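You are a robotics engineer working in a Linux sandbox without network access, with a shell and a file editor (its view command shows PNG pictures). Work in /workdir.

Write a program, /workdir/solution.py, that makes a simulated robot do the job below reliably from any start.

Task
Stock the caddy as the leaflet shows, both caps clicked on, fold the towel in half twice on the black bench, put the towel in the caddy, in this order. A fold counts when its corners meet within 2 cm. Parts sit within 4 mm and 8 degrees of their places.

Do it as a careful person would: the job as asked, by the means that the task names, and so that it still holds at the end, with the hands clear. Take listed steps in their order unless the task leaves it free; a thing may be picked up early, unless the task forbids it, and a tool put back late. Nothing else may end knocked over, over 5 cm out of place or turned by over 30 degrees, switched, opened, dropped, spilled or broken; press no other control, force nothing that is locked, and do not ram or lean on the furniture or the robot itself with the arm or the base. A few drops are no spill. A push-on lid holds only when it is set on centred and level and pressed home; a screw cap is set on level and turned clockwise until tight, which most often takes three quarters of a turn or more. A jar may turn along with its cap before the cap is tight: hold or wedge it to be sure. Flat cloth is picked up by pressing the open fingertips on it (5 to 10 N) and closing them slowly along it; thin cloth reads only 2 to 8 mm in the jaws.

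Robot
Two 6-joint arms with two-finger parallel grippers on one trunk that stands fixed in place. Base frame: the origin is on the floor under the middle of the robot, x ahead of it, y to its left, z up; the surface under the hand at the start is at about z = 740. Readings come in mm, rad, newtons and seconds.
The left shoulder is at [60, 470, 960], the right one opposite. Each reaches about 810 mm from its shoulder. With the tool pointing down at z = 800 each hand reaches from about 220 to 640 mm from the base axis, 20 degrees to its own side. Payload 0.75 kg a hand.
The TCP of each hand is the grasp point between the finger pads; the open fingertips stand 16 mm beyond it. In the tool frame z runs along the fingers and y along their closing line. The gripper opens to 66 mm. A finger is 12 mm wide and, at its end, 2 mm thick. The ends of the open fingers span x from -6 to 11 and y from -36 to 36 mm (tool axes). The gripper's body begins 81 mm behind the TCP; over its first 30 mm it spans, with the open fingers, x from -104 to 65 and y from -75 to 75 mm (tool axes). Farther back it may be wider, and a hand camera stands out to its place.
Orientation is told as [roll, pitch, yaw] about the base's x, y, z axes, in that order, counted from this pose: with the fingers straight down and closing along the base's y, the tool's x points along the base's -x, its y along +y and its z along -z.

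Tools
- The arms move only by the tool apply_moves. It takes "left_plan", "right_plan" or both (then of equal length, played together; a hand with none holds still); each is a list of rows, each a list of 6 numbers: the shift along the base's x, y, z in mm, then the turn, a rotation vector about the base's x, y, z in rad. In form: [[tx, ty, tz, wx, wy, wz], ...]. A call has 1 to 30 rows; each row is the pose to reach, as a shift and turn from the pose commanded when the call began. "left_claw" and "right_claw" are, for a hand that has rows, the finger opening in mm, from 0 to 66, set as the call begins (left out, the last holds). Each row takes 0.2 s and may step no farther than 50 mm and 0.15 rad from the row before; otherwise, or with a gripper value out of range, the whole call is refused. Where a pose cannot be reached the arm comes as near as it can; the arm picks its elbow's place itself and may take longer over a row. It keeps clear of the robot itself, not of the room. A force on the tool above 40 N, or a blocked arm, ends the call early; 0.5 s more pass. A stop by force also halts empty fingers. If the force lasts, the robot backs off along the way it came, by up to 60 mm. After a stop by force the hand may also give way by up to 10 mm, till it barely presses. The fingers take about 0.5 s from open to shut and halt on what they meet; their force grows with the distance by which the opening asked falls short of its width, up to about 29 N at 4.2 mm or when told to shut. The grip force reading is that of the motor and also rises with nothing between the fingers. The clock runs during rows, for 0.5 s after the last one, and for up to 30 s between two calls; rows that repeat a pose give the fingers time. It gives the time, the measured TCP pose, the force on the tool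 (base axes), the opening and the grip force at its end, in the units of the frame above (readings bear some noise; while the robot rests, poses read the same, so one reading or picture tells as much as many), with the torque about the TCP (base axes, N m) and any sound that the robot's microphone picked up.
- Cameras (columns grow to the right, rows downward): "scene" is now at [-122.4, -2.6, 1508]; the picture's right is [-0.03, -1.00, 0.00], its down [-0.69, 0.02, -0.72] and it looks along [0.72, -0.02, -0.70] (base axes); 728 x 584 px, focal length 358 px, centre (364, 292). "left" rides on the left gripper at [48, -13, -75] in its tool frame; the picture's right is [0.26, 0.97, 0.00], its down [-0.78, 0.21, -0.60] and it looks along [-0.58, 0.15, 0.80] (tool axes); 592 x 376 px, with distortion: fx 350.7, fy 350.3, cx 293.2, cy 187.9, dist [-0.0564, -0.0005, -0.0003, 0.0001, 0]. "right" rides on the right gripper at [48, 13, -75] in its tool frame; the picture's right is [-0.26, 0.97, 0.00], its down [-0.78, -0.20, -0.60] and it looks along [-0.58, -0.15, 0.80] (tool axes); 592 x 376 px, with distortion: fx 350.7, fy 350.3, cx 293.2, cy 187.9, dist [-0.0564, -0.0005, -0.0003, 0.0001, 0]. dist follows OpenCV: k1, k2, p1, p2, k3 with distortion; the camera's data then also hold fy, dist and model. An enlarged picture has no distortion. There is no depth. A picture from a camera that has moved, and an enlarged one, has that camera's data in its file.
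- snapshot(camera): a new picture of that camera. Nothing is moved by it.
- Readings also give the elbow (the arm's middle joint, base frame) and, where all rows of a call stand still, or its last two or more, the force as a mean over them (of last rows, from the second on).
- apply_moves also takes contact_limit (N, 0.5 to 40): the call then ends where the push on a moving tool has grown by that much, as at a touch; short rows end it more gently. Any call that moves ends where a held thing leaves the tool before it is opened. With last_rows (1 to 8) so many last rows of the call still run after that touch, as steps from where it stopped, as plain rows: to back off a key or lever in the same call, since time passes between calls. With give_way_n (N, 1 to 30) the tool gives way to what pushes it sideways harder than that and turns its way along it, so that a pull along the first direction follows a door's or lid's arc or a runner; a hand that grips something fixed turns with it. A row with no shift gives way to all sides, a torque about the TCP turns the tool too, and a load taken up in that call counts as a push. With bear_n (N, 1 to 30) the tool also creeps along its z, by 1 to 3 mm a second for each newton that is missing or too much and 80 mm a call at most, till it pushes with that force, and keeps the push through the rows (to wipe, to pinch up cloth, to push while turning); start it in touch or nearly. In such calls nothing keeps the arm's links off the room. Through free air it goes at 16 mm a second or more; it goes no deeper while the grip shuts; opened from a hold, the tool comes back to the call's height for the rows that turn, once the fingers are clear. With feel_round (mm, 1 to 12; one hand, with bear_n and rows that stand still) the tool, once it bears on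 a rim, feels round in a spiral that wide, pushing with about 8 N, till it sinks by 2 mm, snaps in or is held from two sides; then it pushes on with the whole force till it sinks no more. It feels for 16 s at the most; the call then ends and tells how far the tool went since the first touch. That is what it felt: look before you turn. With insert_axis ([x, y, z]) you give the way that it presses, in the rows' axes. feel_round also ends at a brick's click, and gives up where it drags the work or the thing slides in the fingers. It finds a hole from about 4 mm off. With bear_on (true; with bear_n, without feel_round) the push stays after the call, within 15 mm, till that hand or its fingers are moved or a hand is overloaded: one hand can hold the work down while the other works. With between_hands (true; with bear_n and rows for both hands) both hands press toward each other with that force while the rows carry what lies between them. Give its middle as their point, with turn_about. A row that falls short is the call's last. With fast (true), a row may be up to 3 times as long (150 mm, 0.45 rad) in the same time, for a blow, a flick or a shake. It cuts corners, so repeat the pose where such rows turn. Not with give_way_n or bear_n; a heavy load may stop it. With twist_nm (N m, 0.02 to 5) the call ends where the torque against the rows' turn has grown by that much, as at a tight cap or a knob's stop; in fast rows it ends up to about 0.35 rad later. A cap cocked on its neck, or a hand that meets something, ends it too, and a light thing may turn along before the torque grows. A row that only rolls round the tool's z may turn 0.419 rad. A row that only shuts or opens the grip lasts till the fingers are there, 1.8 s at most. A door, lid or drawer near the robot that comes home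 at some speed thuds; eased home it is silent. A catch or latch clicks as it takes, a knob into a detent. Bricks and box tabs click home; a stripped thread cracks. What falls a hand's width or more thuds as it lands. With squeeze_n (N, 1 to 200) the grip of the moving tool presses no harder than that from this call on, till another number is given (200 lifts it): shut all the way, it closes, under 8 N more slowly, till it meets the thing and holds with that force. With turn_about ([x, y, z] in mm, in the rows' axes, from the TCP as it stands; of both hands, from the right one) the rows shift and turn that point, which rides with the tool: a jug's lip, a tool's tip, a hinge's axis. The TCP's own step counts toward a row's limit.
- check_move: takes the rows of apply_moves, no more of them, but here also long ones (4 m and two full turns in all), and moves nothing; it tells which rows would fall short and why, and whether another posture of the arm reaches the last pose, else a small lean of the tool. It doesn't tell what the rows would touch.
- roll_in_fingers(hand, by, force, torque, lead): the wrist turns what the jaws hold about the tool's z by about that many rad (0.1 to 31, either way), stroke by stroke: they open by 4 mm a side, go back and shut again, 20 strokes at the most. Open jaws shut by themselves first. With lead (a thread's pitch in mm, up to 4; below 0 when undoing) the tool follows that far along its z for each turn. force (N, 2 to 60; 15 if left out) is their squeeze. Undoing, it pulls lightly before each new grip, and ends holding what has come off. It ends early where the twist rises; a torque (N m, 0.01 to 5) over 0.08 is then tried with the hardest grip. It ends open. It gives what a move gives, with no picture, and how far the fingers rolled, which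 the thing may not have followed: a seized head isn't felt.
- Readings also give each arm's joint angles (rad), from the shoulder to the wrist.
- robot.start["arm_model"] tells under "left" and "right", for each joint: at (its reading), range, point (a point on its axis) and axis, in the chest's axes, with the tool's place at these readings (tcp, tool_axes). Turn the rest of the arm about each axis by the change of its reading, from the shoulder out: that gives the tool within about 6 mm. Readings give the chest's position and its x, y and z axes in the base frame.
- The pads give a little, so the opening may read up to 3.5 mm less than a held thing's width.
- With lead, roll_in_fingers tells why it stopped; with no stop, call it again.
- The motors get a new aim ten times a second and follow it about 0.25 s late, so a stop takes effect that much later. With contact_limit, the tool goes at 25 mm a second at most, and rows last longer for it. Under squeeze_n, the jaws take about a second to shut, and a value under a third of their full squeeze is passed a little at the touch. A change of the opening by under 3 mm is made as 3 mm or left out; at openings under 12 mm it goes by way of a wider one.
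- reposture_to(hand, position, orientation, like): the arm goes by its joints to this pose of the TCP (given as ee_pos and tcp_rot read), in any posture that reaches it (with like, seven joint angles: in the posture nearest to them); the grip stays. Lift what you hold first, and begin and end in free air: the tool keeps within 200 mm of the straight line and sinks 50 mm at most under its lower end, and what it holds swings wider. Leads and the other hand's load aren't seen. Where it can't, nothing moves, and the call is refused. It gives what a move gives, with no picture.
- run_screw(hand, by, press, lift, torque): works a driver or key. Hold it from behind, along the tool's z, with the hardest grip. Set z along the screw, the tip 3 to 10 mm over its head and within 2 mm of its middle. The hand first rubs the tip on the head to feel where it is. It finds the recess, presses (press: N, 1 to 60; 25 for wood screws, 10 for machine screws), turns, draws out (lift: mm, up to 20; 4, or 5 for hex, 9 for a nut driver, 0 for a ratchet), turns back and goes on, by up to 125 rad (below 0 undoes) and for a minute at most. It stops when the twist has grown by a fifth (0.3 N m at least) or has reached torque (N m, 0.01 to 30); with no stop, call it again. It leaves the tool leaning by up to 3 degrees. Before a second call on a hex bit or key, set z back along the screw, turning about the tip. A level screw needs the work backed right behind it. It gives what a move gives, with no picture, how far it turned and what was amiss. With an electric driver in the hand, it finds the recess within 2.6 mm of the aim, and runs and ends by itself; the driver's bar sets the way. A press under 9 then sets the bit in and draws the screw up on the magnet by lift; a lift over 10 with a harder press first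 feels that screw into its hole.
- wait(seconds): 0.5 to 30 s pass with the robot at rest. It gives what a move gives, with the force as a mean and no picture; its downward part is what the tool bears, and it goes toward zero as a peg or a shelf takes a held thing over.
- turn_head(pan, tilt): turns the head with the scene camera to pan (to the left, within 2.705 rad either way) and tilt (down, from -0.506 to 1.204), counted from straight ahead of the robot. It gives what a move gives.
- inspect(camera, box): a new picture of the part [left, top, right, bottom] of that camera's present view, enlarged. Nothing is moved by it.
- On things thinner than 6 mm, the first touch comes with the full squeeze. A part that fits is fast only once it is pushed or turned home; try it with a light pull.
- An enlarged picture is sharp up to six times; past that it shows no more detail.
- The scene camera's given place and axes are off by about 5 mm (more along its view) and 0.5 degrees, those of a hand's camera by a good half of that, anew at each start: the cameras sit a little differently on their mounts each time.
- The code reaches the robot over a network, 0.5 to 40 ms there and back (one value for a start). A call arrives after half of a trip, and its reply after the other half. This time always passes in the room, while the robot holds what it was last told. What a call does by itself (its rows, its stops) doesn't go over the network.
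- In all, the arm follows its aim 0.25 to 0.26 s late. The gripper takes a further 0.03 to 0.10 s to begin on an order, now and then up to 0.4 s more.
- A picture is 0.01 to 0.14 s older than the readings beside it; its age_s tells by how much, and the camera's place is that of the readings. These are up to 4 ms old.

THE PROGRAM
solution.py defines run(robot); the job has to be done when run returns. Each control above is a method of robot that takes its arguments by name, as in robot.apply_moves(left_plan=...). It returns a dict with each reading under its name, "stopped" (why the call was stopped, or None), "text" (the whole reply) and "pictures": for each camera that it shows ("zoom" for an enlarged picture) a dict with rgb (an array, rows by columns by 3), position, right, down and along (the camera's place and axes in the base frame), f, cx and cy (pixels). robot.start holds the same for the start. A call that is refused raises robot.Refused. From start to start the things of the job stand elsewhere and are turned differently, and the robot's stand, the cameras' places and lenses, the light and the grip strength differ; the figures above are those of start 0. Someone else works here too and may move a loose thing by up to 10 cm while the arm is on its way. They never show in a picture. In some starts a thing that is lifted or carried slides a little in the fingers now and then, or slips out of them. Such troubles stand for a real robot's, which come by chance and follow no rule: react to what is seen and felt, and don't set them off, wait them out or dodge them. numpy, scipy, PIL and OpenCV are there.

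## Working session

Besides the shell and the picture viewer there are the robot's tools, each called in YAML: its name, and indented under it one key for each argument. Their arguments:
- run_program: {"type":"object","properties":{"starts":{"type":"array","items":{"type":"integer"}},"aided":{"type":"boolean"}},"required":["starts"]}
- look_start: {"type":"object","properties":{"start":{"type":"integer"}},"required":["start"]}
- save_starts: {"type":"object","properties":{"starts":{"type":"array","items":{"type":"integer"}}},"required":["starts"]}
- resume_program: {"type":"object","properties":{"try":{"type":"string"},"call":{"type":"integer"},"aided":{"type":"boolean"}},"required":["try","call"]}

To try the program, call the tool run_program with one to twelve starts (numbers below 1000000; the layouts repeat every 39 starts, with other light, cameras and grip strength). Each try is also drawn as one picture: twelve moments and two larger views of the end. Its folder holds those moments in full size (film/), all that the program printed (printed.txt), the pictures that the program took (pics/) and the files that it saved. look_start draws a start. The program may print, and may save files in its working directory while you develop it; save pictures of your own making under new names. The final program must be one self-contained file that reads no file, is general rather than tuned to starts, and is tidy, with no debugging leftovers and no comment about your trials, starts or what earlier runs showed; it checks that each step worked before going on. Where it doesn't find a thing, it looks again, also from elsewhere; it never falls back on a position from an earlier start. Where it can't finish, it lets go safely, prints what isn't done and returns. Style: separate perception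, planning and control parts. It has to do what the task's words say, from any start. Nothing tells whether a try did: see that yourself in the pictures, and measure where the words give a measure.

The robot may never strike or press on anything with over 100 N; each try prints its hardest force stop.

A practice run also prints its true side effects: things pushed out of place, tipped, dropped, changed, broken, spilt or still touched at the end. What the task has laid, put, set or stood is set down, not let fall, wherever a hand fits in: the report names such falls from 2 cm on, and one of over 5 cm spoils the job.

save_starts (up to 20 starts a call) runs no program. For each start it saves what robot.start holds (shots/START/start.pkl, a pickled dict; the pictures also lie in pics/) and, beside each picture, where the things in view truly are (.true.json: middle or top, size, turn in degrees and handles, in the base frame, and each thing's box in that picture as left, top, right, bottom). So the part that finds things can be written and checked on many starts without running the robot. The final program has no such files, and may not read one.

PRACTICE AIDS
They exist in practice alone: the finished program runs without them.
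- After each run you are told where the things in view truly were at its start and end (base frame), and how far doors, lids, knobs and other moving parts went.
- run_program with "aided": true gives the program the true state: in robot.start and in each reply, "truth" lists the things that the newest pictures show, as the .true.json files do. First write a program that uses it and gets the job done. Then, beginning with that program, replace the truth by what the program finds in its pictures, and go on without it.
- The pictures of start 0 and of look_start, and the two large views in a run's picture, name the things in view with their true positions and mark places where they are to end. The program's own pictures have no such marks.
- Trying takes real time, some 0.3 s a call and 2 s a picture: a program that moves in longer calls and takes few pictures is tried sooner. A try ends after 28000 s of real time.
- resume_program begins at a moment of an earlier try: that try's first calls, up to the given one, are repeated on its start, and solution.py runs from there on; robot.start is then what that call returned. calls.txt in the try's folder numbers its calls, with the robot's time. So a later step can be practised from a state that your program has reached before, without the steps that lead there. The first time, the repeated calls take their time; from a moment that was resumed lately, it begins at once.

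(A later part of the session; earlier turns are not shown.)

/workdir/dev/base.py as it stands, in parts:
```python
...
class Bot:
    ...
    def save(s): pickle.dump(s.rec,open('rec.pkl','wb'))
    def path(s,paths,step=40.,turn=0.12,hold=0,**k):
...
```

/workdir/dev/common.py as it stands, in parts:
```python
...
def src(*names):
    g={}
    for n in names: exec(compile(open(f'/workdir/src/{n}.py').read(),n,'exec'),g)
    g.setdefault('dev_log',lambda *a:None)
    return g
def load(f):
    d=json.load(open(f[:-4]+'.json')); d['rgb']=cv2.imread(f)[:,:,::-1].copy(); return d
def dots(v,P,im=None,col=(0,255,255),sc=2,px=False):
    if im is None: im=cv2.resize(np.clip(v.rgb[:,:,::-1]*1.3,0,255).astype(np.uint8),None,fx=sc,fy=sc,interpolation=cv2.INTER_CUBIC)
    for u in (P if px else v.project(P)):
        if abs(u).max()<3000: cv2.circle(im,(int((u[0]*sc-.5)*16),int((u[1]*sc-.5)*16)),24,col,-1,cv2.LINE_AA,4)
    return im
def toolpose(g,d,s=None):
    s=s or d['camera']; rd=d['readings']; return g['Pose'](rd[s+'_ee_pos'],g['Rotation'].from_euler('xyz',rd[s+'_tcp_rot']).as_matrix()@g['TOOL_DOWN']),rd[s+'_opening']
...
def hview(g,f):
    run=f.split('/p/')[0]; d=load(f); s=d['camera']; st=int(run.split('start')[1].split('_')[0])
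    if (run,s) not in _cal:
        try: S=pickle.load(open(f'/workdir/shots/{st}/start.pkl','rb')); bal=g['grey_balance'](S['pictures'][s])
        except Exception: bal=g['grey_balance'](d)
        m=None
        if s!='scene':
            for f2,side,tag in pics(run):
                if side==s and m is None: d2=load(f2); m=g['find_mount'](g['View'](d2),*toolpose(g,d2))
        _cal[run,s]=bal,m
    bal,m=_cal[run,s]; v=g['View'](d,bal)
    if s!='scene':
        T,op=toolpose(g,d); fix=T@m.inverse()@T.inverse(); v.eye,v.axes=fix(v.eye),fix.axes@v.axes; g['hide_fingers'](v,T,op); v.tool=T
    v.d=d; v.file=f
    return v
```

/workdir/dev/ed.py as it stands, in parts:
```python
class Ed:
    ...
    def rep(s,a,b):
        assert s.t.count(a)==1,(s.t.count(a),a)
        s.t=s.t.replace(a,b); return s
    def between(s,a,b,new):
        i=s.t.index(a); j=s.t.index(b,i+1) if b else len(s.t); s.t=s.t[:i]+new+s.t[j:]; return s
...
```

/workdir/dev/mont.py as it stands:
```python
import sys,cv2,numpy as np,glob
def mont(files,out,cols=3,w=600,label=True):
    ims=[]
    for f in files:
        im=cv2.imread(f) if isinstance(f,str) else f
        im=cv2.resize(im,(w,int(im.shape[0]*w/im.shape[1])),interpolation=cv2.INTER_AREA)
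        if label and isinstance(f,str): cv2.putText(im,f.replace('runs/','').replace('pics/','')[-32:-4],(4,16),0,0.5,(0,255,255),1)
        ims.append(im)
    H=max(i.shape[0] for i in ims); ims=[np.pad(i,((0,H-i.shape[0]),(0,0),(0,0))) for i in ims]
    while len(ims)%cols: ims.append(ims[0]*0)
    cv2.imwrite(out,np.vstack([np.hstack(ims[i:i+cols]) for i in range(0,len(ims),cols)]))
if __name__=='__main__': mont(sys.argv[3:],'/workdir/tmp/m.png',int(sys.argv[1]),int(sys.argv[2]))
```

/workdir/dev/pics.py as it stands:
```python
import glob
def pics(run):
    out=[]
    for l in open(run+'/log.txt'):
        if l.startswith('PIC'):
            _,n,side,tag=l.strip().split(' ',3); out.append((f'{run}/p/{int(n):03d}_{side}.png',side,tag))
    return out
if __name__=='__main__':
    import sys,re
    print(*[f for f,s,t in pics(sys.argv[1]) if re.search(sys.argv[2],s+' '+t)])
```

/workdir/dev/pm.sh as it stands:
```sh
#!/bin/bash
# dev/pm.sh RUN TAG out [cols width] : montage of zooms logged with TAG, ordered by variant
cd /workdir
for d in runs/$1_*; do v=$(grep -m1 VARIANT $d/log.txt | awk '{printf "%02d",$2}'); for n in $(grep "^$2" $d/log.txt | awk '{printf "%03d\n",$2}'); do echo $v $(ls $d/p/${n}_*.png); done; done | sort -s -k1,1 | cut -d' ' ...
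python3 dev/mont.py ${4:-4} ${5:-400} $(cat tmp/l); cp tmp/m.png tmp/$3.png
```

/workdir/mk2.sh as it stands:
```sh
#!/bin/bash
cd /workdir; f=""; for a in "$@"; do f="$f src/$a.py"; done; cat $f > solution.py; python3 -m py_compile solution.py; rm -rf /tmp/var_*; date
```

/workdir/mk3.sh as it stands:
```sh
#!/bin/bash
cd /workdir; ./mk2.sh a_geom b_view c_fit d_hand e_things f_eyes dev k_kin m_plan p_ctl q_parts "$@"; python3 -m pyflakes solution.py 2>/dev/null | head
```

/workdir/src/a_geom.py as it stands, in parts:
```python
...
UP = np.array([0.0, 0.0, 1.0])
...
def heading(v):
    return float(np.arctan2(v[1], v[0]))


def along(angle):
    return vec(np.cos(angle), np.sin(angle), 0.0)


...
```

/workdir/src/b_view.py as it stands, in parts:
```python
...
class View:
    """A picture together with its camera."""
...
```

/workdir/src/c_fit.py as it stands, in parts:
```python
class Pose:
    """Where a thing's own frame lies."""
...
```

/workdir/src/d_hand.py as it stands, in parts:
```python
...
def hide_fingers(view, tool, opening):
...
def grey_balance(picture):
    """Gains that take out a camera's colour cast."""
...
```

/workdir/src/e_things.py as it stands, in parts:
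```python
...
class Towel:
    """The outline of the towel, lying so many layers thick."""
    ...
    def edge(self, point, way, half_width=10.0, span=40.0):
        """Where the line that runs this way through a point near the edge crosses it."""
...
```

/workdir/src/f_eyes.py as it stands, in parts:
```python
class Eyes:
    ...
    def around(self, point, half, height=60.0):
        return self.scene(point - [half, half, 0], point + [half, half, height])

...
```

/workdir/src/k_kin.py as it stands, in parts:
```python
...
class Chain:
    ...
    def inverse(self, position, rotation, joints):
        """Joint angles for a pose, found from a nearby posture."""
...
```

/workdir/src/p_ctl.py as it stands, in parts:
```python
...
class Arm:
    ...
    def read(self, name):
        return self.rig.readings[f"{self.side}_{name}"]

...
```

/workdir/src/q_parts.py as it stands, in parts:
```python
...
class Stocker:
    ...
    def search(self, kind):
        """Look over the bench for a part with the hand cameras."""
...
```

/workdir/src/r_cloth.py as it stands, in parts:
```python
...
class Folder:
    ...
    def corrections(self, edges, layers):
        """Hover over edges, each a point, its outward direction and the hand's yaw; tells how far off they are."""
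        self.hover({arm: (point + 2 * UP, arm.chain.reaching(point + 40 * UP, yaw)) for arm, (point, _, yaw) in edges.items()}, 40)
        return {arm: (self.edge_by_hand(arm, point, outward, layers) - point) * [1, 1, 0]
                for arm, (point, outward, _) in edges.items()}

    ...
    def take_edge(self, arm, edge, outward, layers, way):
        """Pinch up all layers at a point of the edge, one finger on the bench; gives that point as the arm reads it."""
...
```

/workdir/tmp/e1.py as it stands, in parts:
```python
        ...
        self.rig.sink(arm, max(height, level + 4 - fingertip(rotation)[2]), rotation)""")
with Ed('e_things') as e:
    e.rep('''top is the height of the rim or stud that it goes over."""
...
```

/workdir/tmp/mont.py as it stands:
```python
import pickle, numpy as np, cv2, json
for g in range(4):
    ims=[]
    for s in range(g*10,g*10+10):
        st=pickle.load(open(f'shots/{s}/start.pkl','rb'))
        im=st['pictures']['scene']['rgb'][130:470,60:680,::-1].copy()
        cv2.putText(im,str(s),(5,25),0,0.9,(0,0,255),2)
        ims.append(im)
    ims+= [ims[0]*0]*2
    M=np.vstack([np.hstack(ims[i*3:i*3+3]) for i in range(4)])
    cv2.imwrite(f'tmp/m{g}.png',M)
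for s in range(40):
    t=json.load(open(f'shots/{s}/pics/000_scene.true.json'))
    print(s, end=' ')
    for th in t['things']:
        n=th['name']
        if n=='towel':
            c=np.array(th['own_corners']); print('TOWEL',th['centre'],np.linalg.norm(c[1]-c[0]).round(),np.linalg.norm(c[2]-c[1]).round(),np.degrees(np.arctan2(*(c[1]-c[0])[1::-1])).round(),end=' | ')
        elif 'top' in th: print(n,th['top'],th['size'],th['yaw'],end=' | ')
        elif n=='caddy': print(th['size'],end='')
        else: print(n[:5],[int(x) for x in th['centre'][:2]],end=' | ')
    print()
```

```bash
cd /workdir && cat > tmp/f2s.py <<'EOF'
import sys,glob,re,json,numpy as np
sys.argv=['',*sys.argv[1:]]
exec(open('tmp/f2r.py').read().split("if __name__")[0])
print('run | r1-r2 | top | corner0,3 x minus grip-x: before, after pinch, PICL, final | z at PICL | y rel hand PICL, final')
for d in rows:
    run='runs/'+d['run']; L=open(run+'/log.txt').read()
    m=re.search(r'PICL (\d+)',L)
    if not m or d['B'][2,0]-d['B'][1,0]>25: continue
    n=int(m.group(1))
    def T(f):
        j=json.load(open(f)); t=[t for t in j['truth'] if t['name']=='towel']
        return np.array(t[0]['own_corners']),np.array(j['readings']['left_ee_pos'])
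    C2,p2=T(f'{run}/p/{n:03d}_left.json'); C1,p1=T(f'{run}/p/{n-2:03d}_zoom.json')
    B,A=d['B'],d['A']; t1=max(B[1,0],B[2,0]); t2=max(B[0,0],B[3,0]); sl=(t2-t1)/400
    r=d['h1'][0]-(t1+35*sl)-(d['h2'][0]-(t2-35*sl))
    f=lambda C,p:f"{C[0,0]-p[0]:4.0f}{C[3,0]-p[0]:4.0f}"
    print(f"{d['run']:14s} {r:5.1f} {A[0,0]-A[1,0]:4.0f} | {f(B,d['grip'])} | {f(C1,p1)} | {f(C2,p2)} | {f(A,d['land'])} | z {C2[0,2]:.0f} {C2[3,2]:.0f} | y {C2[0,1]-p2[1]:4.0f} {C2[3,1]-p2[1]:4.0f}  {A[0,1]-d['land'][1]:4.0f} {A[3,1]-d['land'][1]:4.0f}")
EOF
python3 tmp/f2s.py 036 037 038 044; dev/pm.sh 044 PICL tmp/m.png 4 450
```

```text
run | r1-r2 | top | corner0,3 x minus grip-x: before, after pinch, PICL, final | z at PICL | y rel hand PICL, final
037_start13     -6.8  -13 |   42  55 |   25  52 |   25  58 |   42  50 | z 792 832 | y   37   -9   -57  -69
037_start17     -2.1   -8 |   49  58 |   31  55 |   32  60 |   50  55 | z 789 827 | y   30  -15   -64  -75
037_start31     -0.9   -3 |   54  58 |   37  56 |   46  62 |   56  59 | z 791 828 | y   33    0   -59  -70
037_start35     -0.3    2 |   49  54 |   34  59 |   38  64 |   56  59 | z 786 823 | y   30  -24   -56  -70
037_start36     -1.8   -2 |   45  52 |   31  52 |   38  62 |   56  63 | z 790 826 | y   31   -1   -53  -65
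037_start6      -4.5   -7 |   48  54 |   32  51 |   36  56 |   52  57 | z 788 831 | y   30   -4   -59  -71
037_start8      -1.1   -5 |   44  54 |   26  48 |   36  54 |   48  56 | z 795 829 | y   34   -4   -48  -58
038_start1      -2.1    2 |   46  55 |   24  50 |   26  59 |   54  59 | z 786 830 | y   37   -1   -52  -63
038_start12     -3.9   -3 |   46  53 |   38  54 |   45  58 |   50  54 | z 791 829 | y   29   -4   -56  -66
038_start2      -0.8   -7 |   45  54 |   24  52 |   25  58 |   45  50 | z 787 827 | y   34  -15   -58  -68
038_start4       1.8   11 |   47  56 |   33  56 |   36  63 |   65  71 | z 793 834 | y   37  -21   -50  -64
038_start7      -0.7    1 |   43  53 |   28  52 |   32  56 |   49  59 | z 795 833 | y   32   -0   -57  -68
038_start9      -4.0   -7 |   47  55 |   26  49 |   25  59 |   49  53 | z 788 829 | y   35   -7   -53  -65
044_start10      0.6   10 |   46  54 |   28  52 |   31  56 |   59  65 | z 789 833 | y   38    9   -51  -64
044_start11     -3.2   -5 |   50  55 |   36  52 |   40  58 |   54  58 | z 789 830 | y   36   -2   -55  -66
044_start14      0.4   -3 |   47  55 |   35  55 |   37  57 |   50  55 | z 791 829 | y   30   -4   -57  -67
044_start16     -4.9  -12 |   46  56 |   34  52 |   35  55 |   42  48 | z 789 827 | y   32   -4   -55  -64
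044_start18     -2.8  -14 |   47  55 |   36  53 |   38  52 |   44  50 | z 793 833 | y   21   -6   -60  -73
044_start19     -1.3   -6 |   48  56 |   24  47 |   31  53 |   51  57 | z 795 834 | y   35    0   -49  -62
044_start20     -3.1   -6 |   41  56 |   24  55 |   28  59 |   47  58 | z 790 833 | y   34  -20   -59  -72
044_start21     -1.9   -8 |   44  56 |   24  50 |   22  57 |   49  56 | z 788 831 | y   32   -6   -58  -71
044_start22     -4.2   -6 |   53  58 |   39  54 |   38  59 |   52  53 | z 793 831 | y   32   -8   -56  -68
044_start24      1.6    9 |   52  57 |   33  58 |   35  62 |   60  64 | z 788 831 | y   33  -14   -60  -74
044_start28     -3.6  -12 |   46  57 |   35  52 |   40  56 |   46  52 | z 790 828 | y   25   -4   -56  -67cp: cannot create regular file 'tmp/tmp/m.png.png': No such file or directory
```

```bash
cd /workdir && cat > tmp/f2t.py <<'EOF'
import sys,glob,re,json,numpy as np
exec(open('tmp/f2r.py').read().split("if __name__")[0])
sys.path.insert(0,'dev')
from common import *
G=src('a_geom','b_view','c_fit','d_hand','e_things'); globals().update(G)
def hv(run,f):
    d=load(f); s=d['camera']; st=int(run.split('start')[1].split('_')[0])
    v=View(d,grey_balance(d) if st>=40 else grey_balance(pickle.load(open(f'shots/{st}/start.pkl','rb'))['pictures'][s]))
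    if s!='scene':
        T,op=toolpose(G,d)
        m=Pose(np.array(json.loads(re.search(r'mount left (\[.*\])',open(run+'/log.txt').read()).group(1))))
        fix=T@m.inverse()@T.inverse(); v.eye,v.axes=fix(v.eye),fix.axes@v.axes; hide_fingers(v,T,op); v.tool=T
    v.d=d; return v
def slope(t,p,way,half=45):
    o=t.outline-p; side=np.cross(UP,way)
    n=t.sighted&(abs(o@side)<half)&(abs(o@way)<14)
    if n.sum()<10: return np.nan
    a,b=o[n]@side,o[n]@way
    for _ in range(3):
        c=np.polyfit(a,b,1); r=abs(b-np.polyval(c,a)); k=r<max(1.5,2*np.median(r)); a,b=a[k],b[k]
    return -np.degrees(c[0])
out=[];ims=[]
for d in rows:
    run='runs/'+d['run']; L=open(run+'/log.txt').read()
    m=re.search(r'PICL (\d+)',L)
    if not m or d['B'][2,0]-d['B'][1,0]>25: continue
    n=int(m.group(1))
    F=[f for f in sorted(glob.glob(run+'/p/*_left.png')) if int(f.split('/')[-1][:3])<n][-4:]
    Z=[f for f in sorted(glob.glob(run+'/p/*_zoom.png')) if f<F[0]][-1]
    S=Towel(hv(run,Z),2)
    X,Y=along(0),along(np.pi/2)
    sk=[]
    for f,p,way in zip(F,(d['h1'],d['e1'],d['h2'],d['e2']),(X,-Y,X,Y)):
        v=hv(run,f); t=Towel(v,2)
        q=p+(Y*25*(1 if p[1]<200 else -1) if way is X else 0*X)
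        sk.append(slope(S,S.edge(q,way),way)-slope(t,q,way))
        if len(ims)<8: ims.append(dots(v,t.outline[t.sighted][::6],sc=1))
    B,A=d['B'],d['A']; t1=max(B[1,0],B[2,0]); t2=max(B[0,0],B[3,0]); sl=(t2-t1)/400
    r=d['h1'][0]-(t1+35*sl)-(d['h2'][0]-(t2-35*sl))
    res=(A[0,0]-B[0,0]+A[3,0]-B[3,0])/2-(d['land'][0]-d['grip'][0])
    out.append([r,res,A[0,0]-A[1,0],*sk,d['s1'],d['s2'],d['pe'][0],d['mvx'],d['mvy'],A[0,1]-A[1,1],A[3,1]-A[1,1]])
    print(d['run'].ljust(13),np.array(out[-1][:9]))
np.save('tmp/f2t.npy',out); mont(ims,'tmp/m.png',4,450)
print(np.corrcoef(np.nan_to_num(np.array(out)).T)[[1,2]].round(2).tolist())
EOF
python3 tmp/f2t.py 037 038 044
```

```text
037_start13   [ -6.78  -3.   -13.    -3.64  -4.43 -11.01  -4.37  -2.62   2.81]
037_start17   [-2.13 -0.9  -8.    4.76 -0.42 -4.43 -0.28  0.48  2.67]
037_start31   [-0.95  1.3  -3.    2.84  1.59 -1.75  2.   -0.49  0.17]
037_start35   [-0.32  5.9   2.   -4.12 -5.67 -7.5  -7.63  1.53  0.82]
037_start36   [ -1.8   10.7   -2.    -1.95  -1.44 -10.51  -2.83   1.45  -0.04]
037_start6    [-4.52  3.   -7.    4.18  1.48 -3.34  2.12 -0.77  2.02]
037_start8    [-1.12  2.6  -5.    3.56  4.29 -0.81  1.75  5.34  4.37]
038_start1    [-2.12  5.8   2.   -1.68 -1.91 -5.42 -3.69  3.49  1.72]
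038_start12   [-3.9   3.2  -3.    4.08  3.56 -1.09  2.93 -1.49  1.63]
038_start2    [-0.8  -1.8  -7.    1.76  0.63 -1.88 -0.4  -0.52 -0.15]
038_start4    [ 1.8  16.6  11.   -0.96 -1.51 -3.23 -4.04  3.53 -1.83]
038_start7    [-0.67  5.7   1.    2.65  0.45 -4.04 -1.04  2.91  1.19]
038_start9    [-3.98  0.   -7.   -1.27 -2.53 -2.19 -3.38  0.86  1.47]
044_start10   [ 0.58 12.7  10.    1.03  3.22 -4.69  1.76  7.05  1.17]
044_start11   [-3.18  3.4  -5.    3.19  4.03 -2.63  2.28  1.07  2.4 ]
044_start14   [ 0.4   0.9  -3.    7.12  4.25  2.35  3.71  2.43  0.84]
044_start16   [ -4.95  -6.8  -12.     5.82   0.91   2.     2.13  -1.59   2.91]
044_start18   [ -2.8   -4.1  -14.     6.53   4.23   0.13   3.78  -2.11   2.21]
044_start19   [-1.35  1.9  -6.    0.01 -0.12 -4.7  -1.61  3.17  2.17]
044_start20   [-3.12  4.2  -6.   -0.79 -0.72 -1.35 -2.05  2.41  6.67]
044_start21   [-1.9   2.   -8.    2.45 -2.33 -3.62 -3.44  1.14  6.69]
044_start22   [-4.2  -3.4  -6.    1.7  -1.22 -1.3  -1.09 -6.27 -0.64]
044_start24   [ 1.62  8.1   9.   -2.95 -4.   -7.23 -5.96  2.48 -1.64]
044_start28   [ -3.6   -2.3  -12.     8.53   5.55   0.57   4.96   0.22   1.79]
[[0.67, 1.0, 0.89, -0.49, -0.2, -0.44, -0.39, 0.69, -0.32, 0.31, 0.29, -0.41, 0.46, 0.18], [0.78, 0.89, 1.0, -0.47, -0.23, -0.31, -0.4, 0.62, -0.52, 0.42, 0.39, -0.49, 0.42, 0.17]]
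```

```bash
cd /workdir && cat dev/pm.sh; python3 - <<'EOF'
import re,sys,glob
sys.path.insert(0,'dev')
from common import *
ims=[]
for r in ['038_start4','044_start10','044_start16','044_start18']:
    L=open(f'runs/{r}/log.txt').read(); n=int(re.search(r'PICL (\d+)',L).group(1)); m=int(re.search(r'PIC2 (\d+)',L).group(1))
    ims+=[cv2.imread(f'runs/{r}/p/{n:03d}_left.png'),cv2.imread(f'runs/{r}/p/{m:03d}_zoom.png')]
mont(ims,'tmp/m.png',4,480)
EOF
```

```text
#!/bin/bash
# dev/pm.sh RUN TAG out [cols width] : montage of zooms logged with TAG, ordered by variant
cd /workdir
for d in runs/$1_*; do v=$(grep -m1 VARIANT $d/log.txt | awk '{printf "%02d",$2}'); for n in $(grep "^$2" $d/log.txt | awk '{printf "%03d\n",$2}'); do echo $v $(ls $d/p/${n}_*.png); done; done | sort -s -k1,1 | cut -d' ' -f2 > tmp/l
python3 dev/mont.py ${4:-4} ${5:-400} $(cat tmp/l); cp tmp/m.png tmp/$3.png
```

View /workdir/tmp/m.png

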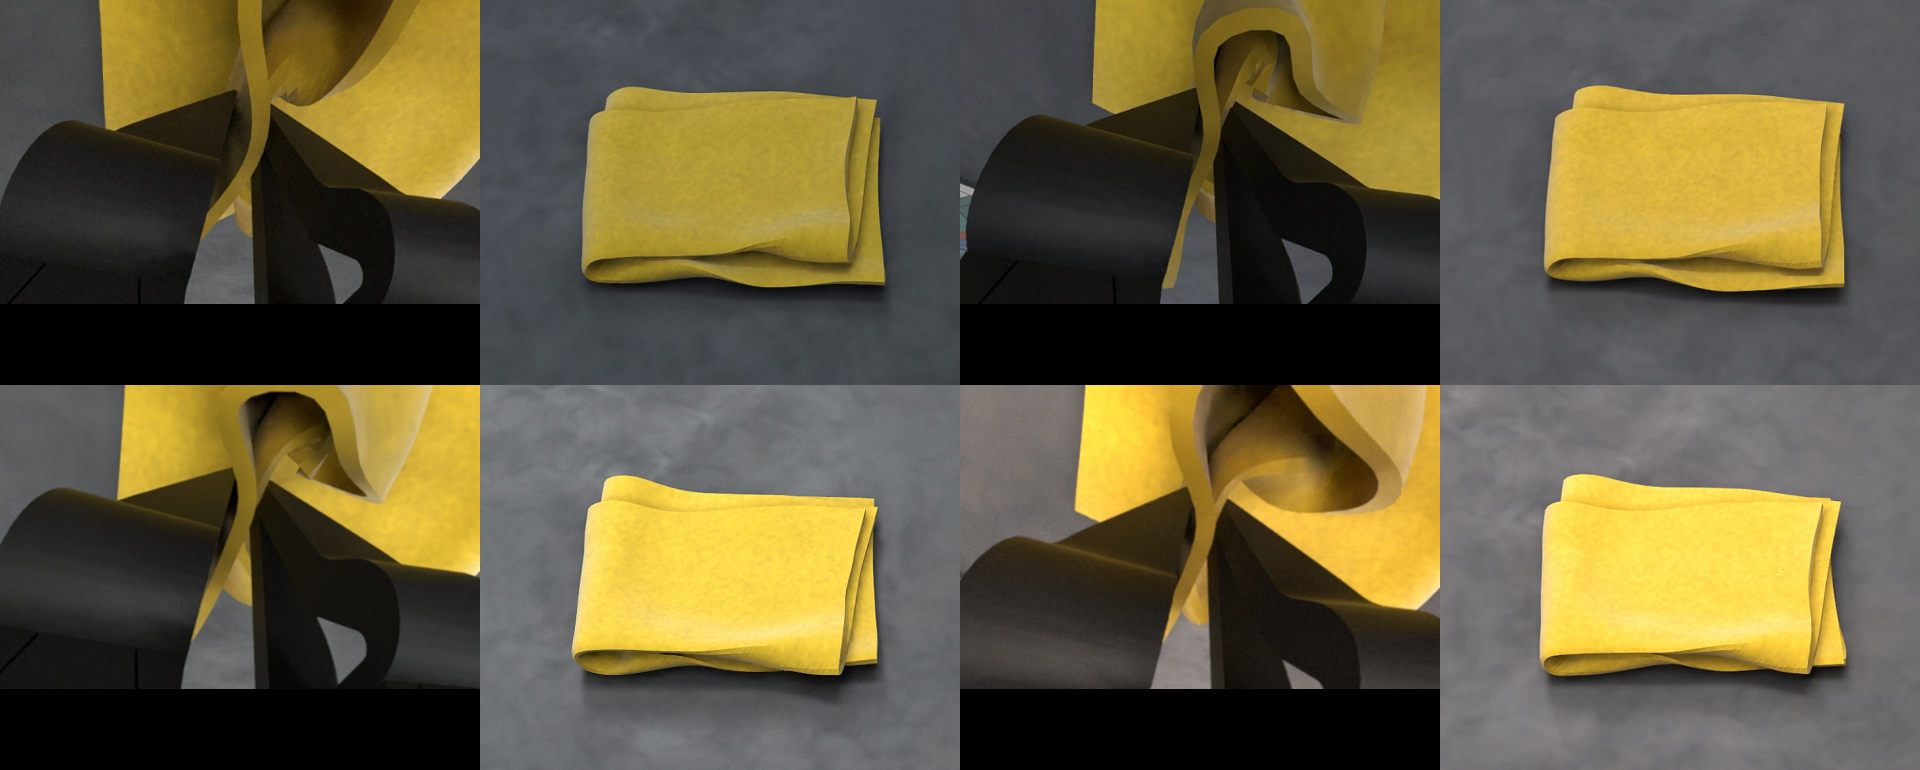

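```bash
cd /workdir && python3 - <<'EOF'
s=open('tmp/f2t.py').read()
s=s.replace("    out.append([r,res","""    s1=S.edge(d['h1'],X)[0]; s2=S.edge(d['h2'],X)[0]
    o1=d['h1'][0]-d['s1']-s1; o2=d['h2'][0]-d['s2']-s2
    se=(s1-(t1+35*sl))-(s2-(t2-35*sl))
    F2.append(dict(top=A[0,0]-A[1,0],mid=(A[0,0]+A[3,0]-A[1,0]-A[2,0])/2,topy=A[0,1]-A[1,1],y3=A[3,1]-A[1,1],sh=d['s1']-d['s2'],sh1=d['s1'],sh2=d['s2'],o=o1-o2,se=se,k0=sk[0],k1=sk[1],k2=sk[2],k3=sk[3],dk=sk[1]-sk[3],pe=d['pe'][0],mvx=d['mvx']-d['pe'][0],mvy=d['mvy'],ly=A[1,0]-B[1,0],lyy=A[1,1]-B[1,1],slant=s2-s1,stick=(B[3,0]-B[0,0])-(B[2,0]-B[1,0]),back=4 if '044' not in run else 5,run=d['run'],e1=d['e1'][1]-S.edge(d['e1'],-Y)[1],e2=d['e2'][1]-S.edge(d['e2'],Y)[1]))
    out.append([r,res""").replace("out=[];","F2=[];out=[];").replace("    print(d['run']","    0 and print(d['run']")
s+="pickle.dump(F2,open('tmp/F2.pkl','wb'))\n"
open('tmp/f2t.py','w').write(s)
EOF
python3 tmp/f2t.py 037 038 044 >/dev/null; cat > tmp/reg.py <<'EOF'
import pickle,numpy as np,itertools,sys
F=pickle.load(open('tmp/F2.pkl','rb'))
def col(k): return np.array([f[k] for f in F],float)
for k in ['top','mid','topy','y3','sh','o','se','dk','pe','mvx','mvy','ly','slant','stick','e1','e2']: print(k,round(col(k).mean(),1),round(col(k).std(),1),end=' | ')
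print()
def best(target,feats,nmax=3):
    y=col(target); R=[]
    for n in range(1,nmax+1):
        Q=[]
        for c in itertools.combinations(feats,n):
            X=np.c_[np.ones(len(y)),np.array([col(k) for k in c]).T]; w=np.linalg.lstsq(X,y,rcond=None)[0]
            H=np.diag(X@np.linalg.pinv(X)); loo=np.sqrt(np.mean(((y-X@w)/(1-H))**2)); Q.append((loo,c,w))
        for loo,c,w in sorted(Q,key=lambda q:q[0])[:4]: print(target,round(loo,2),c,w.round(2))
best('mid',['sh','sh1','sh2','o','k0','k1','k2','k3','dk','pe','mvx','mvy','slant','e1','e2'],4)
best('topy',['sh','o','k0','k1','k2','k3','dk','pe','mvx','mvy','slant','e1','e2','back'],2)
EOF
python3 tmp/reg.py
```

```text
top -3.8 6.7 | mid -4.7 6.6 | topy -2.9 2.6 | y3 -14.7 2.6 | sh -0.7 3.3 | o -0.3 2.6 | se -1.1 2.9 | dk 0.9 1.0 | pe 0.6 0.9 | mvx 1.6 1.1 | mvy 21.1 3.4 | ly 2.2 1.6 | slant 2.4 6.8 | stick 1.1 3.8 | e1 1.3 8.3 | e2 3.8 8.4 | 
mid 3.73 ('sh',) [-3.39  1.72]
mid 5.19 ('dk',) [-9.06  4.73]
mid 5.35 ('sh1',) [-6.33  1.68]
mid 6.14 ('o',) [-5.01 -1.32]
mid 3.61 ('sh', 'k3') [-3.7   1.64 -0.41]
mid 3.63 ('sh', 'k0') [-2.75  1.6  -0.41]
mid 3.68 ('sh', 'dk') [-5.17  1.4   1.66]
mid 3.68 ('sh', 'k1') [-3.27  1.72 -0.38]
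mid 3.6 ('sh', 'k3', 'mvx') [-4.83  1.59 -0.47  0.65]
mid 3.67 ('sh', 'k0', 'k2') [-0.92  1.6  -0.72  0.4 ]
mid 3.67 ('sh', 'k3', 'e2') [-3.32  1.6  -0.51 -0.13]
mid 3.68 ('sh', 'k3', 'e1') [-3.64  1.58 -0.52 -0.13]
mid 3.38 ('sh', 'k2', 'k3', 'e2') [-1.36  1.63  0.59 -1.   -0.21]
mid 3.45 ('sh', 'o', 'k3', 'e2') [-3.41  1.35 -0.62 -0.53 -0.2 ]
mid 3.48 ('sh', 'o', 'k1', 'e2') [-2.82  1.44 -0.67 -0.55 -0.21]
mid 3.5 ('sh', 'o', 'k0', 'e2') [-2.51  1.31 -0.67 -0.46 -0.14]
topy 2.5 ('dk',) [-4.13  1.35]
topy 2.7 ('mvy',) [-6.22  0.16]
topy 2.71 ('o',) [-3.02 -0.55]
topy 2.71 ('k2',) [-2.54  0.1 ]
topy 2.41 ('dk', 'e2') [-4.61  1.44  0.11]
topy 2.43 ('k0', 'k2') [ 0.25 -0.63  0.62]
topy 2.44 ('k2', 'dk') [-3.58  0.24  1.59]
topy 2.46 ('dk', 'mvy') [-9.65  1.54  0.25]
```

```bash
cd /workdir && awk '/ # 10[0-9] /{f=1} / # 135 /{f=0} f' runs/044_start25/log.txt | cut -c1-250 | tail -50; ls runs/044_start25; cat runs/044_start25/printed.txt | head
```

```text
PICF 181
scene caddy [396.2, -366.0, 740.3] yaw 0.5 tilt 0.5 q 0.86 0.99 623 true [410.0, -375.0, 744.0] -90.0
survey cap [287.2, 464.5, 740.0] 0.89 cap [559.4, 292.2, 740.0] 0.73 bag roll [325.2, 387.8, 740.0] 0.8
 # 184 217.4 apply L [268.8, 421.3, 970.6] F [5.6, -0.6, 2.4] op 65.8 {'left_claw': 66.0} 
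 # 186 220.2 apply L [289.9, 190.8, 969.8] F [-4.7, 6.5, -3.1] op 65.8 {'left_claw': 66.0} 
 # 188 223.7 apply L [470.2, 419.3, 968.7] F [-9.8, -0.4, -2.4] op 65.8 {'left_claw': 66.0} 
 # 190 226.7 apply L [449.2, 169.7, 968.4] F [-9.3, 7.6, -2.5] op 65.8 {'left_claw': 66.0} 
 # 192 229.3 apply L [599.3, 329.2, 969.1] F [-15.5, 3.5, -3.5] op 65.8 {'left_claw': 66.0} 
 # 194 232.3 apply L [339.8, 478.6, 1030.8] F [6.7, -1.4, 1.7] op 65.8  
 # 195 234.1 apply R [270.3, -420.2, 971.8] F [6.2, -0.7, 2.5] op 66.0 {'right_claw': 66.0} 
 # 197 236.9 apply R [291.7, -191.4, 970.0] F [-4.3, -6.4, -2.3] op 66.0 {'right_claw': 66.0} 
 # 199 240.3 apply R [470.1, -420.5, 970.8] F [-8.5, -0.8, -2.3] op 66.0 {'right_claw': 66.0} 
 # 201 243.4 apply R [450.2, -170.1, 970.0] F [-8.3, -7.1, -3.1] op 66.0 {'right_claw': 66.0} 
 # 203 246.2 apply R [600.1, -330.0, 969.4] F [-14.7, -3.2, -3.7] op 66.0 {'right_claw': 66.0} 
 # 205 249.2 apply R [340.7, -479.1, 1029.8] F [6.4, 2.1, 1.9] op 66.0  
RES FAIL 205 the blue tape is not to be seen
PICF 206
scene caddy [396.2, -366.0, 740.3] yaw 0.5 tilt 0.6 q 0.87 0.99 623 true [410.0, -375.0, 744.0] -90.0
survey cap [287.2, 464.6, 740.0] 0.88 cap [559.7, 292.6, 740.0] 0.77 bag roll [325.2, 387.9, 740.0] 0.82
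 # 209 252.0 apply L [270.3, 420.4, 970.9] F [5.7, -0.4, 1.7] op 65.8 {'left_claw': 66.0} 
 # 211 254.8 apply L [289.6, 189.7, 969.5] F [-5.8, 5.3, -2.1] op 65.8 {'left_claw': 66.0} 
 # 213 258.2 apply L [470.6, 420.5, 969.2] F [-8.5, 0.8, -2.6] op 65.8 {'left_claw': 66.0} 
 # 215 261.3 apply L [448.3, 169.9, 969.3] F [-7.4, 5.5, -1.3] op 65.8 {'left_claw': 66.0} 
 # 217 263.9 apply L [600.6, 330.0, 968.7] F [-14.9, 4.3, -4.7] op 65.8 {'left_claw': 66.0} 
 # 219 266.9 apply L [338.9, 479.8, 1030.3] F [6.5, -0.5, 1.6] op 65.8  
 # 220 268.7 apply R [271.3, -421.4, 971.0] F [6.0, -0.3, 1.8] op 66.0 {'right_claw': 66.0} 
 # 222 271.6 apply R [292.0, -190.7, 969.8] F [-4.6, -5.1, -2.0] op 66.0 {'right_claw': 66.0} 
 # 224 275.0 apply R [469.8, -420.0, 970.8] F [-7.5, 0.1, -2.2] op 66.0 {'right_claw': 66.0} 
 # 226 278.0 apply R [450.0, -171.4, 970.2] F [-8.3, -6.6, -3.5] op 66.0 {'right_claw': 66.0} 
 # 228 280.6 apply R [600.1, -330.3, 969.4] F [-15.1, -2.3, -3.1] op 66.0 {'right_claw': 66.0} 
 # 230 283.7 apply R [340.1, -480.4, 1030.5] F [5.7, 1.3, 3.0] op 66.0  
RES FAIL 230 the blue tape is not to be seen
PICF 231
scene caddy [396.2, -366.0, 740.3] yaw 0.5 tilt 0.6 q 0.86 0.99 623 true [410.0, -375.0, 744.0] -90.0
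survey cap [287.2, 464.6, 740.0] 0.88 cap [559.4, 292.1, 740.0] 0.73 bag roll [325.2, 387.8, 740.0] 0.8
 # 234 286.4 apply L [270.1, 420.1, 971.4] F [6.5, 0.4, 1.2] op 65.8 {'left_claw': 66.0} 
 # 236 289.2 apply L [289.6, 188.7, 970.0] F [-4.5, 6.1, -1.8] op 65.8 {'left_claw': 66.0} 
 # 238 292.7 apply L [469.4, 420.0, 969.9] F [-8.3, 1.2, -1.9] op 65.8 {'left_claw': 66.0} 
 # 240 295.7 apply L [448.9, 168.5, 970.0] F [-9.2, 7.3, -2.6] op 65.8 {'left_claw': 66.0} 
 # 242 298.5 apply L [599.3, 330.3, 969.7] F [-14.6, 3.5, -2.8] op 65.8 {'left_claw': 66.0} 
 # 244 301.5 apply L [340.8, 481.5, 1028.6] F [7.8, 0.2, 3.2] op 65.8  
 # 245 303.4 apply R [270.2, -419.3, 970.7] F [5.3, -0.1, 3.0] op 66.0 {'right_claw': 66.0} 
 # 247 306.4 apply R [291.7, -191.2, 969.8] F [-4.4, -5.8, -1.6] op 66.0 {'right_claw': 66.0} 
 # 249 309.8 apply R [469.7, -417.7, 969.4] F [-9.7, -0.8, -1.3] op 66.0 {'right_claw': 66.0} 
 # 251 312.9 apply R [449.3, -170.9, 969.8] F [-6.2, -5.4, -0.7] op 66.0 {'right_claw': 66.0} 
 # 253 315.5 apply R [599.4, -329.5, 968.9] F [-14.3, -3.4, -3.9] op 66.0 {'right_claw': 66.0} 
 # 255 318.5 apply R [340.0, -479.1, 1030.0] F [6.1, 0.0, 1.3] op 66.0  
RES FAIL 255 the blue tape is not to be seen
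PICF 256
RES undone 7
calls.txt
film
film.png
log.txt
p
pics
printed.txt
solution.py
Setback: there is no clear way to grip it
Setback: the blue tape is not to be seen
Setback: the blue tape is not to be seen
Setback: the blue tape is not to be seen
Setback: the blue tape is not to be seen
Setback: the blue tape is not to be seen
Not done: the blue tape on the thick peg; the bag roll on the thin peg; a cap on the thin peg; a cap on the thick peg; the towel's first fold; the towel's second fold; the towel in the caddy.
```

```bash
cd /workdir && awk '/ # 12 /{f=1} / # 30 /{f=0} f' runs/044_start21/log.txt | cut -c1-300 | tail -40; python3 - <<'EOF'
import json,glob
import numpy as np
for s in range(39):
    t=json.load(open(glob.glob(f'/workdir/shots/{s}/pics/*scene*.true.json')[0]))
    t=t if isinstance(t,list) else t.get('things',t)
    P=[(x['name'][:4],x['centre']) for x in t if 'centre' in x and x['name'] in('round brush','red tape roll','blue tape roll','waste bag roll','peg cap')]
    d=[(round(min(np.hypot(c[0]-60,c[1]-470),np.hypot(c[0]-60,c[1]+470))),n,int(c[0]),int(c[1])) for n,c in P]
    print(s,sorted(d)[::-1][:2],end='\n' if s%2 else '   ')
EOF
```

```text
 # 12 23.6 apply R [339.3, -479.3, 1030.8] F [-1.2, 1.4, -5.0] op 65.9  
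scene caddy [401.4, -376.8, 740.2] yaw -0.0 tilt 0.3 q 0.87 1.0 536 true [410.0, -375.0, 744.0] -90.0
survey cap [690.5, 280.6, 740.0] 0.74 cap [629.6, 204.6, 740.0] 0.69 red tape [269.2, 233.3, 740.0] 0.59 bag roll [515.2, 214.7, 740.0] 0.69 brush [323.0, 354.2, 740.0] 0.89 blue tape [495.8, 312.2, 740.0] 0.82
 # 15 27.2 apply R [494.3, -380.7, 887.0] F [-8.4, -1.7, 0.4] op 65.9 {'right_claw': 66.0} 
hand caddy [409.4, -381.7, 744.4] yaw 1.7 tilt 1.8 q 0.89 0.91 220 d [8.43, 0.68, 1.76] true [410.0, -375.0, 744.0] -90.0
skew [1.42, -1.15, -1.76] caddy [412.3, -375.6, 742.8]
 # 17 30.8 apply R [339.7, -479.1, 1030.5] F [6.2, 0.5, 1.8] op 65.9  
scene brush [322.9, 354.5, 740.0] d [-0.04, 0.27, -0.0] q 0.98 0.92 81 tilt 0.3 ERR [-3.06, -6.48, -0.01] 0
grasp left brush [322.9, 354.5, 740.0] yaw -0.41 lean 0.0 shift 0.0
 # 19 33.9 apply L [325.5, 354.2, 835.6] F [1.0, 0.4, 3.4] op 47.2 {'left_claw': 47} 
below brush [350.9, 385.9, 753.6] d [27.9, 31.3, 13.6] q 0.34 0.02 56 tilt 7.3 ERR [-29.1, -11.1, 13.6] 0
RES FAIL 20 the brush is not where it was
PICF 21
 # 22 37.1 apply L [340.3, 479.4, 1031.8] F [-1.0, -0.8, -4.2] op 47.2  
scene caddy [401.4, -376.8, 740.2] yaw -0.0 tilt 0.4 q 0.88 1.0 536 true [410.0, -375.0, 744.0] -90.0
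survey cap [690.4, 280.6, 740.0] 0.73 cap [629.6, 204.5, 740.0] 0.69 red tape [269.3, 233.3, 740.0] 0.61 bag roll [515.1, 214.6, 740.0] 0.68 brush [376.9, 390.2, 740.0] 0.9 blue tape [495.9, 312.2, 740.0] 0.8
scene brush [376.6, 390.2, 740.0] d [-0.31, 0.07, -0.0] q 0.99 0.95 81 tilt 0.3 ERR [-3.43, -6.76, -0.01] 0
grasp left brush [376.6, 390.2, 740.0] yaw -0.25 lean 0.0 shift 0.0
 # 26 40.9 apply L [378.9, 389.5, 834.6] F [-2.0, 1.8, 3.3] op 47.2 {'left_claw': 47} 
below brush [378.7, 398.5, 741.0] d [2.16, 8.25, 1.03] q 0.96 1.0 74 tilt 0.4 ERR [-1.28, 1.49, 1.02] 0
 # 28 42.2 apply L [381.2, 396.9, 820.9] F [0.8, -1.6, 2.7] op 47.2  
settled 0 [0.96]
below brush [379.4, 398.5, 740.9] d [0.56, 0.25, -0.1] q 0.99 1.0 74 tilt 0.4 ERR [-0.6, 1.5, 0.92] 0
0 [(686, 'blue', 693, 206), (676, 'wast', 708, 277)]   1 [(602, 'peg ', 614, 235), (573, 'peg ', 620, 350)]
2 [(677, 'blue', 672, 181), (566, 'red ', 591, 273)]   3 [(618, 'blue', 644, 268), (512, 'peg ', 552, 327)]
4 [(594, 'blue', 600, 222), (451, 'peg ', 508, 414)]   5 [(741, 'wast', 779, 289), (572, 'blue', 577, 226)]
6 [(646, 'roun', 699, 375), (499, 'peg ', 519, 273)]   7 [(701, 'red ', 701, 186), (596, 'wast', 656, 446)]
8 [(547, 'red ', 541, 210), (475, 'wast', 520, 353)]   9 [(575, 'roun', 609, 299), (398, 'blue', 387, 243)]
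10 [(547, 'red ', 563, 255), (496, 'peg ', 471, 193)]   11 [(517, 'blue', 570, 386), (475, 'wast', 460, 214)]
12 [(691, 'wast', 699, 206), (572, 'peg ', 619, 348)]   13 [(541, 'wast', 555, 252), (480, 'red ', 528, 365)]
14 [(676, 'peg ', 678, 197), (557, 'wast', 616, 442)]   15 [(682, 'peg ', 680, 186), (648, 'roun', 697, 350)]
16 [(699, 'roun', 694, 175), (551, 'wast', 553, 225)]   17 [(712, 'red ', 734, 240), (605, 'wast', 643, 308)]
18 [(578, 'peg ', 566, 190), (570, 'red ', 593, 269)]   19 [(653, 'wast', 711, 417), (532, 'peg ', 576, 339)]
20 [(663, 'blue', 709, 334), (534, 'peg ', 552, 262)]   21 [(663, 'peg ', 697, 287), (632, 'peg ', 636, 211)]
22 [(685, 'blue', 674, 166), (513, 'peg ', 504, 214)]   23 [(725, 'red ', 744, 230), (611, 'peg ', 629, 247)]
24 [(621, 'peg ', 652, 282), (560, 'roun', 567, 232)]   25 [(704, 'blue', 710, 199), (550, 'peg ', 579, 289)]
26 [(561, 'peg ', 550, 197), (473, 'red ', 491, 274)]   27 [(698, 'red ', 681, 152), (583, 'peg ', 593, 235)]
28 [(687, 'wast', 741, 383), (655, 'red ', 672, 236)]   29 [(698, 'wast', 706, 205), (653, 'roun', 705, 365)]
30 [(648, 'red ', 675, 265), (577, 'wast', 588, 238)]   31 [(596, 'roun', 652, 402), (545, 'peg ', 561, 256)]
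32 [(585, 'peg ', 583, 207), (423, 'wast', 404, 223)]   33 [(508, 'roun', 547, 324), (478, 'peg ', 537, 445)]
34 [(591, 'peg ', 618, 276), (582, 'red ', 638, 403)]   35 [(708, 'peg ', 697, 161), (634, 'blue', 672, 306)]
36 [(675, 'peg ', 672, 186), (398, 'wast', 440, 351)]   37 [(536, 'peg ', 563, 286), (515, 'red ', 572, 416)]
38 [(549, 'peg ', 553, 228), (513, 'peg ', 475, 168)]   
```

```bash
cd /workdir && python3 - <<'EOF'
import sys; sys.path.insert(0,'dev')
from ed import Ed
with Ed('r_cloth') as e:
    e.between("""
        def sounded(hem, end):""","""        rest = Towel(self.eyes.around(lying""","""        goal = arm.offset(lying)
        goal = goal + self.corrections({arm: (goal, -left, heading(ahead))}, 2)[arm]
        self.take_edge(arm, arm.offset(moving), left, 2, way)
""")
    e.rep("back=5, gain=1.45, side=0","back=6.5, gain=1.45, side=1")
EOF
sed -n '/def fold_across/,/def swivel/p' src/r_cloth.py | head -20; cat dev/ed.py; ./mk3.sh r_cloth x_v s_job; rm -rf /tmp/var_k
grep -h -A12 "held thing le" runs/0{30,31,32,33,34,35,36,37,38,44}_*/log.txt | grep -c "held thing"; for f in $(grep -l "held thing le" runs/0{30,31,32,33,34,35,36,37,38,43,44}_*/log.txt); do echo $f $(grep -c "^ #.*held thing le" $f); done; grep -n "stopped in" runs/044_start21/log.txt | cut -c1-400
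```

```text
    def fold_across(self, strip):
        """Carry the strip's left end over onto its right end."""
        arm, way = self.rig.left, END_PINCH
        hems = [strip.edge(strip.corner(1, side) - 35 * side * strip.left, strip.ahead) for side in (1, -1)]
        left = unit(hems[0] - hems[1])
        ahead = np.cross(left, UP)
        moving, lying = (strip.edge(hem + 35 * side * left - P["inset"] * ahead, side * left) for hem, side in zip(hems, (1, -1)))
        goal = arm.offset(lying)
        goal = goal + self.corrections({arm: (goal, -left, heading(ahead))}, 2)[arm]
        self.take_edge(arm, arm.offset(moving), left, 2, way)
        rest = Towel(self.eyes.around(lying, 130, 10), 2)
        drawn = rest.edge(lying, -left, 20) - lying
        moved = P["gain"] * drawn + rest.edge(hems[1] + drawn, ahead) - (hems[1] + drawn) + ahead * (self.pe[0] @ ahead)
        b0 = dev_corners()[1]  # dev
        position, axes = arm.pose()
        start, end = position + fingertip(axes), at_height(goal + moved + (way.reach + P["back"]) * left + P["side"] * ahead, BENCH + P["low"])
        landing = arm.chain.reaching(at_height(end - 30 * left, BENCH + 60), heading(ahead))
        swing = turn_of(landing @ axes.T)
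        path = [(at_height(start + share * (end - start),
                           np.interp(share, [0, 0.15, 0.6, 1], [start[2], BENCH + P["arc"], BENCH + P["arc"], BENCH + P["late"]])),
class Ed:
    def __init__(s,name): s.f=f'/workdir/src/{name}.py'; s.t=open(s.f).read()
    def rep(s,a,b):
        assert s.t.count(a)==1,(s.t.count(a),a)
        s.t=s.t.replace(a,b); return s
    def between(s,a,b,new):
        i=s.t.index(a); j=s.t.index(b,i+1) if b else len(s.t); s.t=s.t[:i]+new+s.t[j:]; return s
    def __enter__(s): return s
    def __exit__(s,t,*a):
        if t is None: open(s.f,'w').write(s.t)
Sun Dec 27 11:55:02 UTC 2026
18
runs/030_start18/log.txt 1
runs/030_start32/log.txt 1
runs/032_start62/log.txt 1
runs/033_start62/log.txt 1
runs/034_start257/log.txt 1
runs/036_start62/log.txt 1
runs/037_start12/log.txt 1
runs/038_start12/log.txt 1
runs/038_start6/log.txt 1
runs/043_start101/log.txt 1
runs/043_start23/log.txt 2
runs/044_start28/log.txt 2
417: # 296 304.6 apply R [575.2, -449.0, 854.6] F [-5.6, -0.6, 0.0] op 37.1 {'bear_n': 16, 'insert_axis': [0.0, 0.0, -1.0], 'feel_round': 5} ['the right tool went since the first touch: [-0.3, 0.3, -1.0]', 'heard: snap', 'stopped in row 4 (right hand): it sank and bears again, or is held from two sides; the commanded pose is now the measured one']
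499: # 355 362.1 apply R [575.5, -377.9, 831.2] F [0.8, 1.3, 1.9] op 36.7 {'bear_n': 16, 'insert_axis': [0.0, 0.0, -1.0], 'feel_round': 5} ['the right tool went since the first touch: [-0.2, 1.1, -7.7]', 'heard: snap', 'stopped in row 4 (right hand): it sank and bears again, or is held from two sides; the commanded pose is now the measured one']
529: # 379 386.2 apply L [433.2, 148.9, 760.7] F [1.3, -0.6, 1.3] op 10.8 R [426.8, -211.9, 760.1] F [1.4, 1.6, 1.3] op 8.6 {'squeeze_n': 6, 'bear_n': 5, 'insert_axis': [0.0, 0.0, -1.0], 'left_claw': 0.0, 'right_claw': 0.0} ['stopped in row 1 (left hand): the force on the tool passed its limit at 40 N (the readings are from after the stop); the commanded pose is now the measured one']
```

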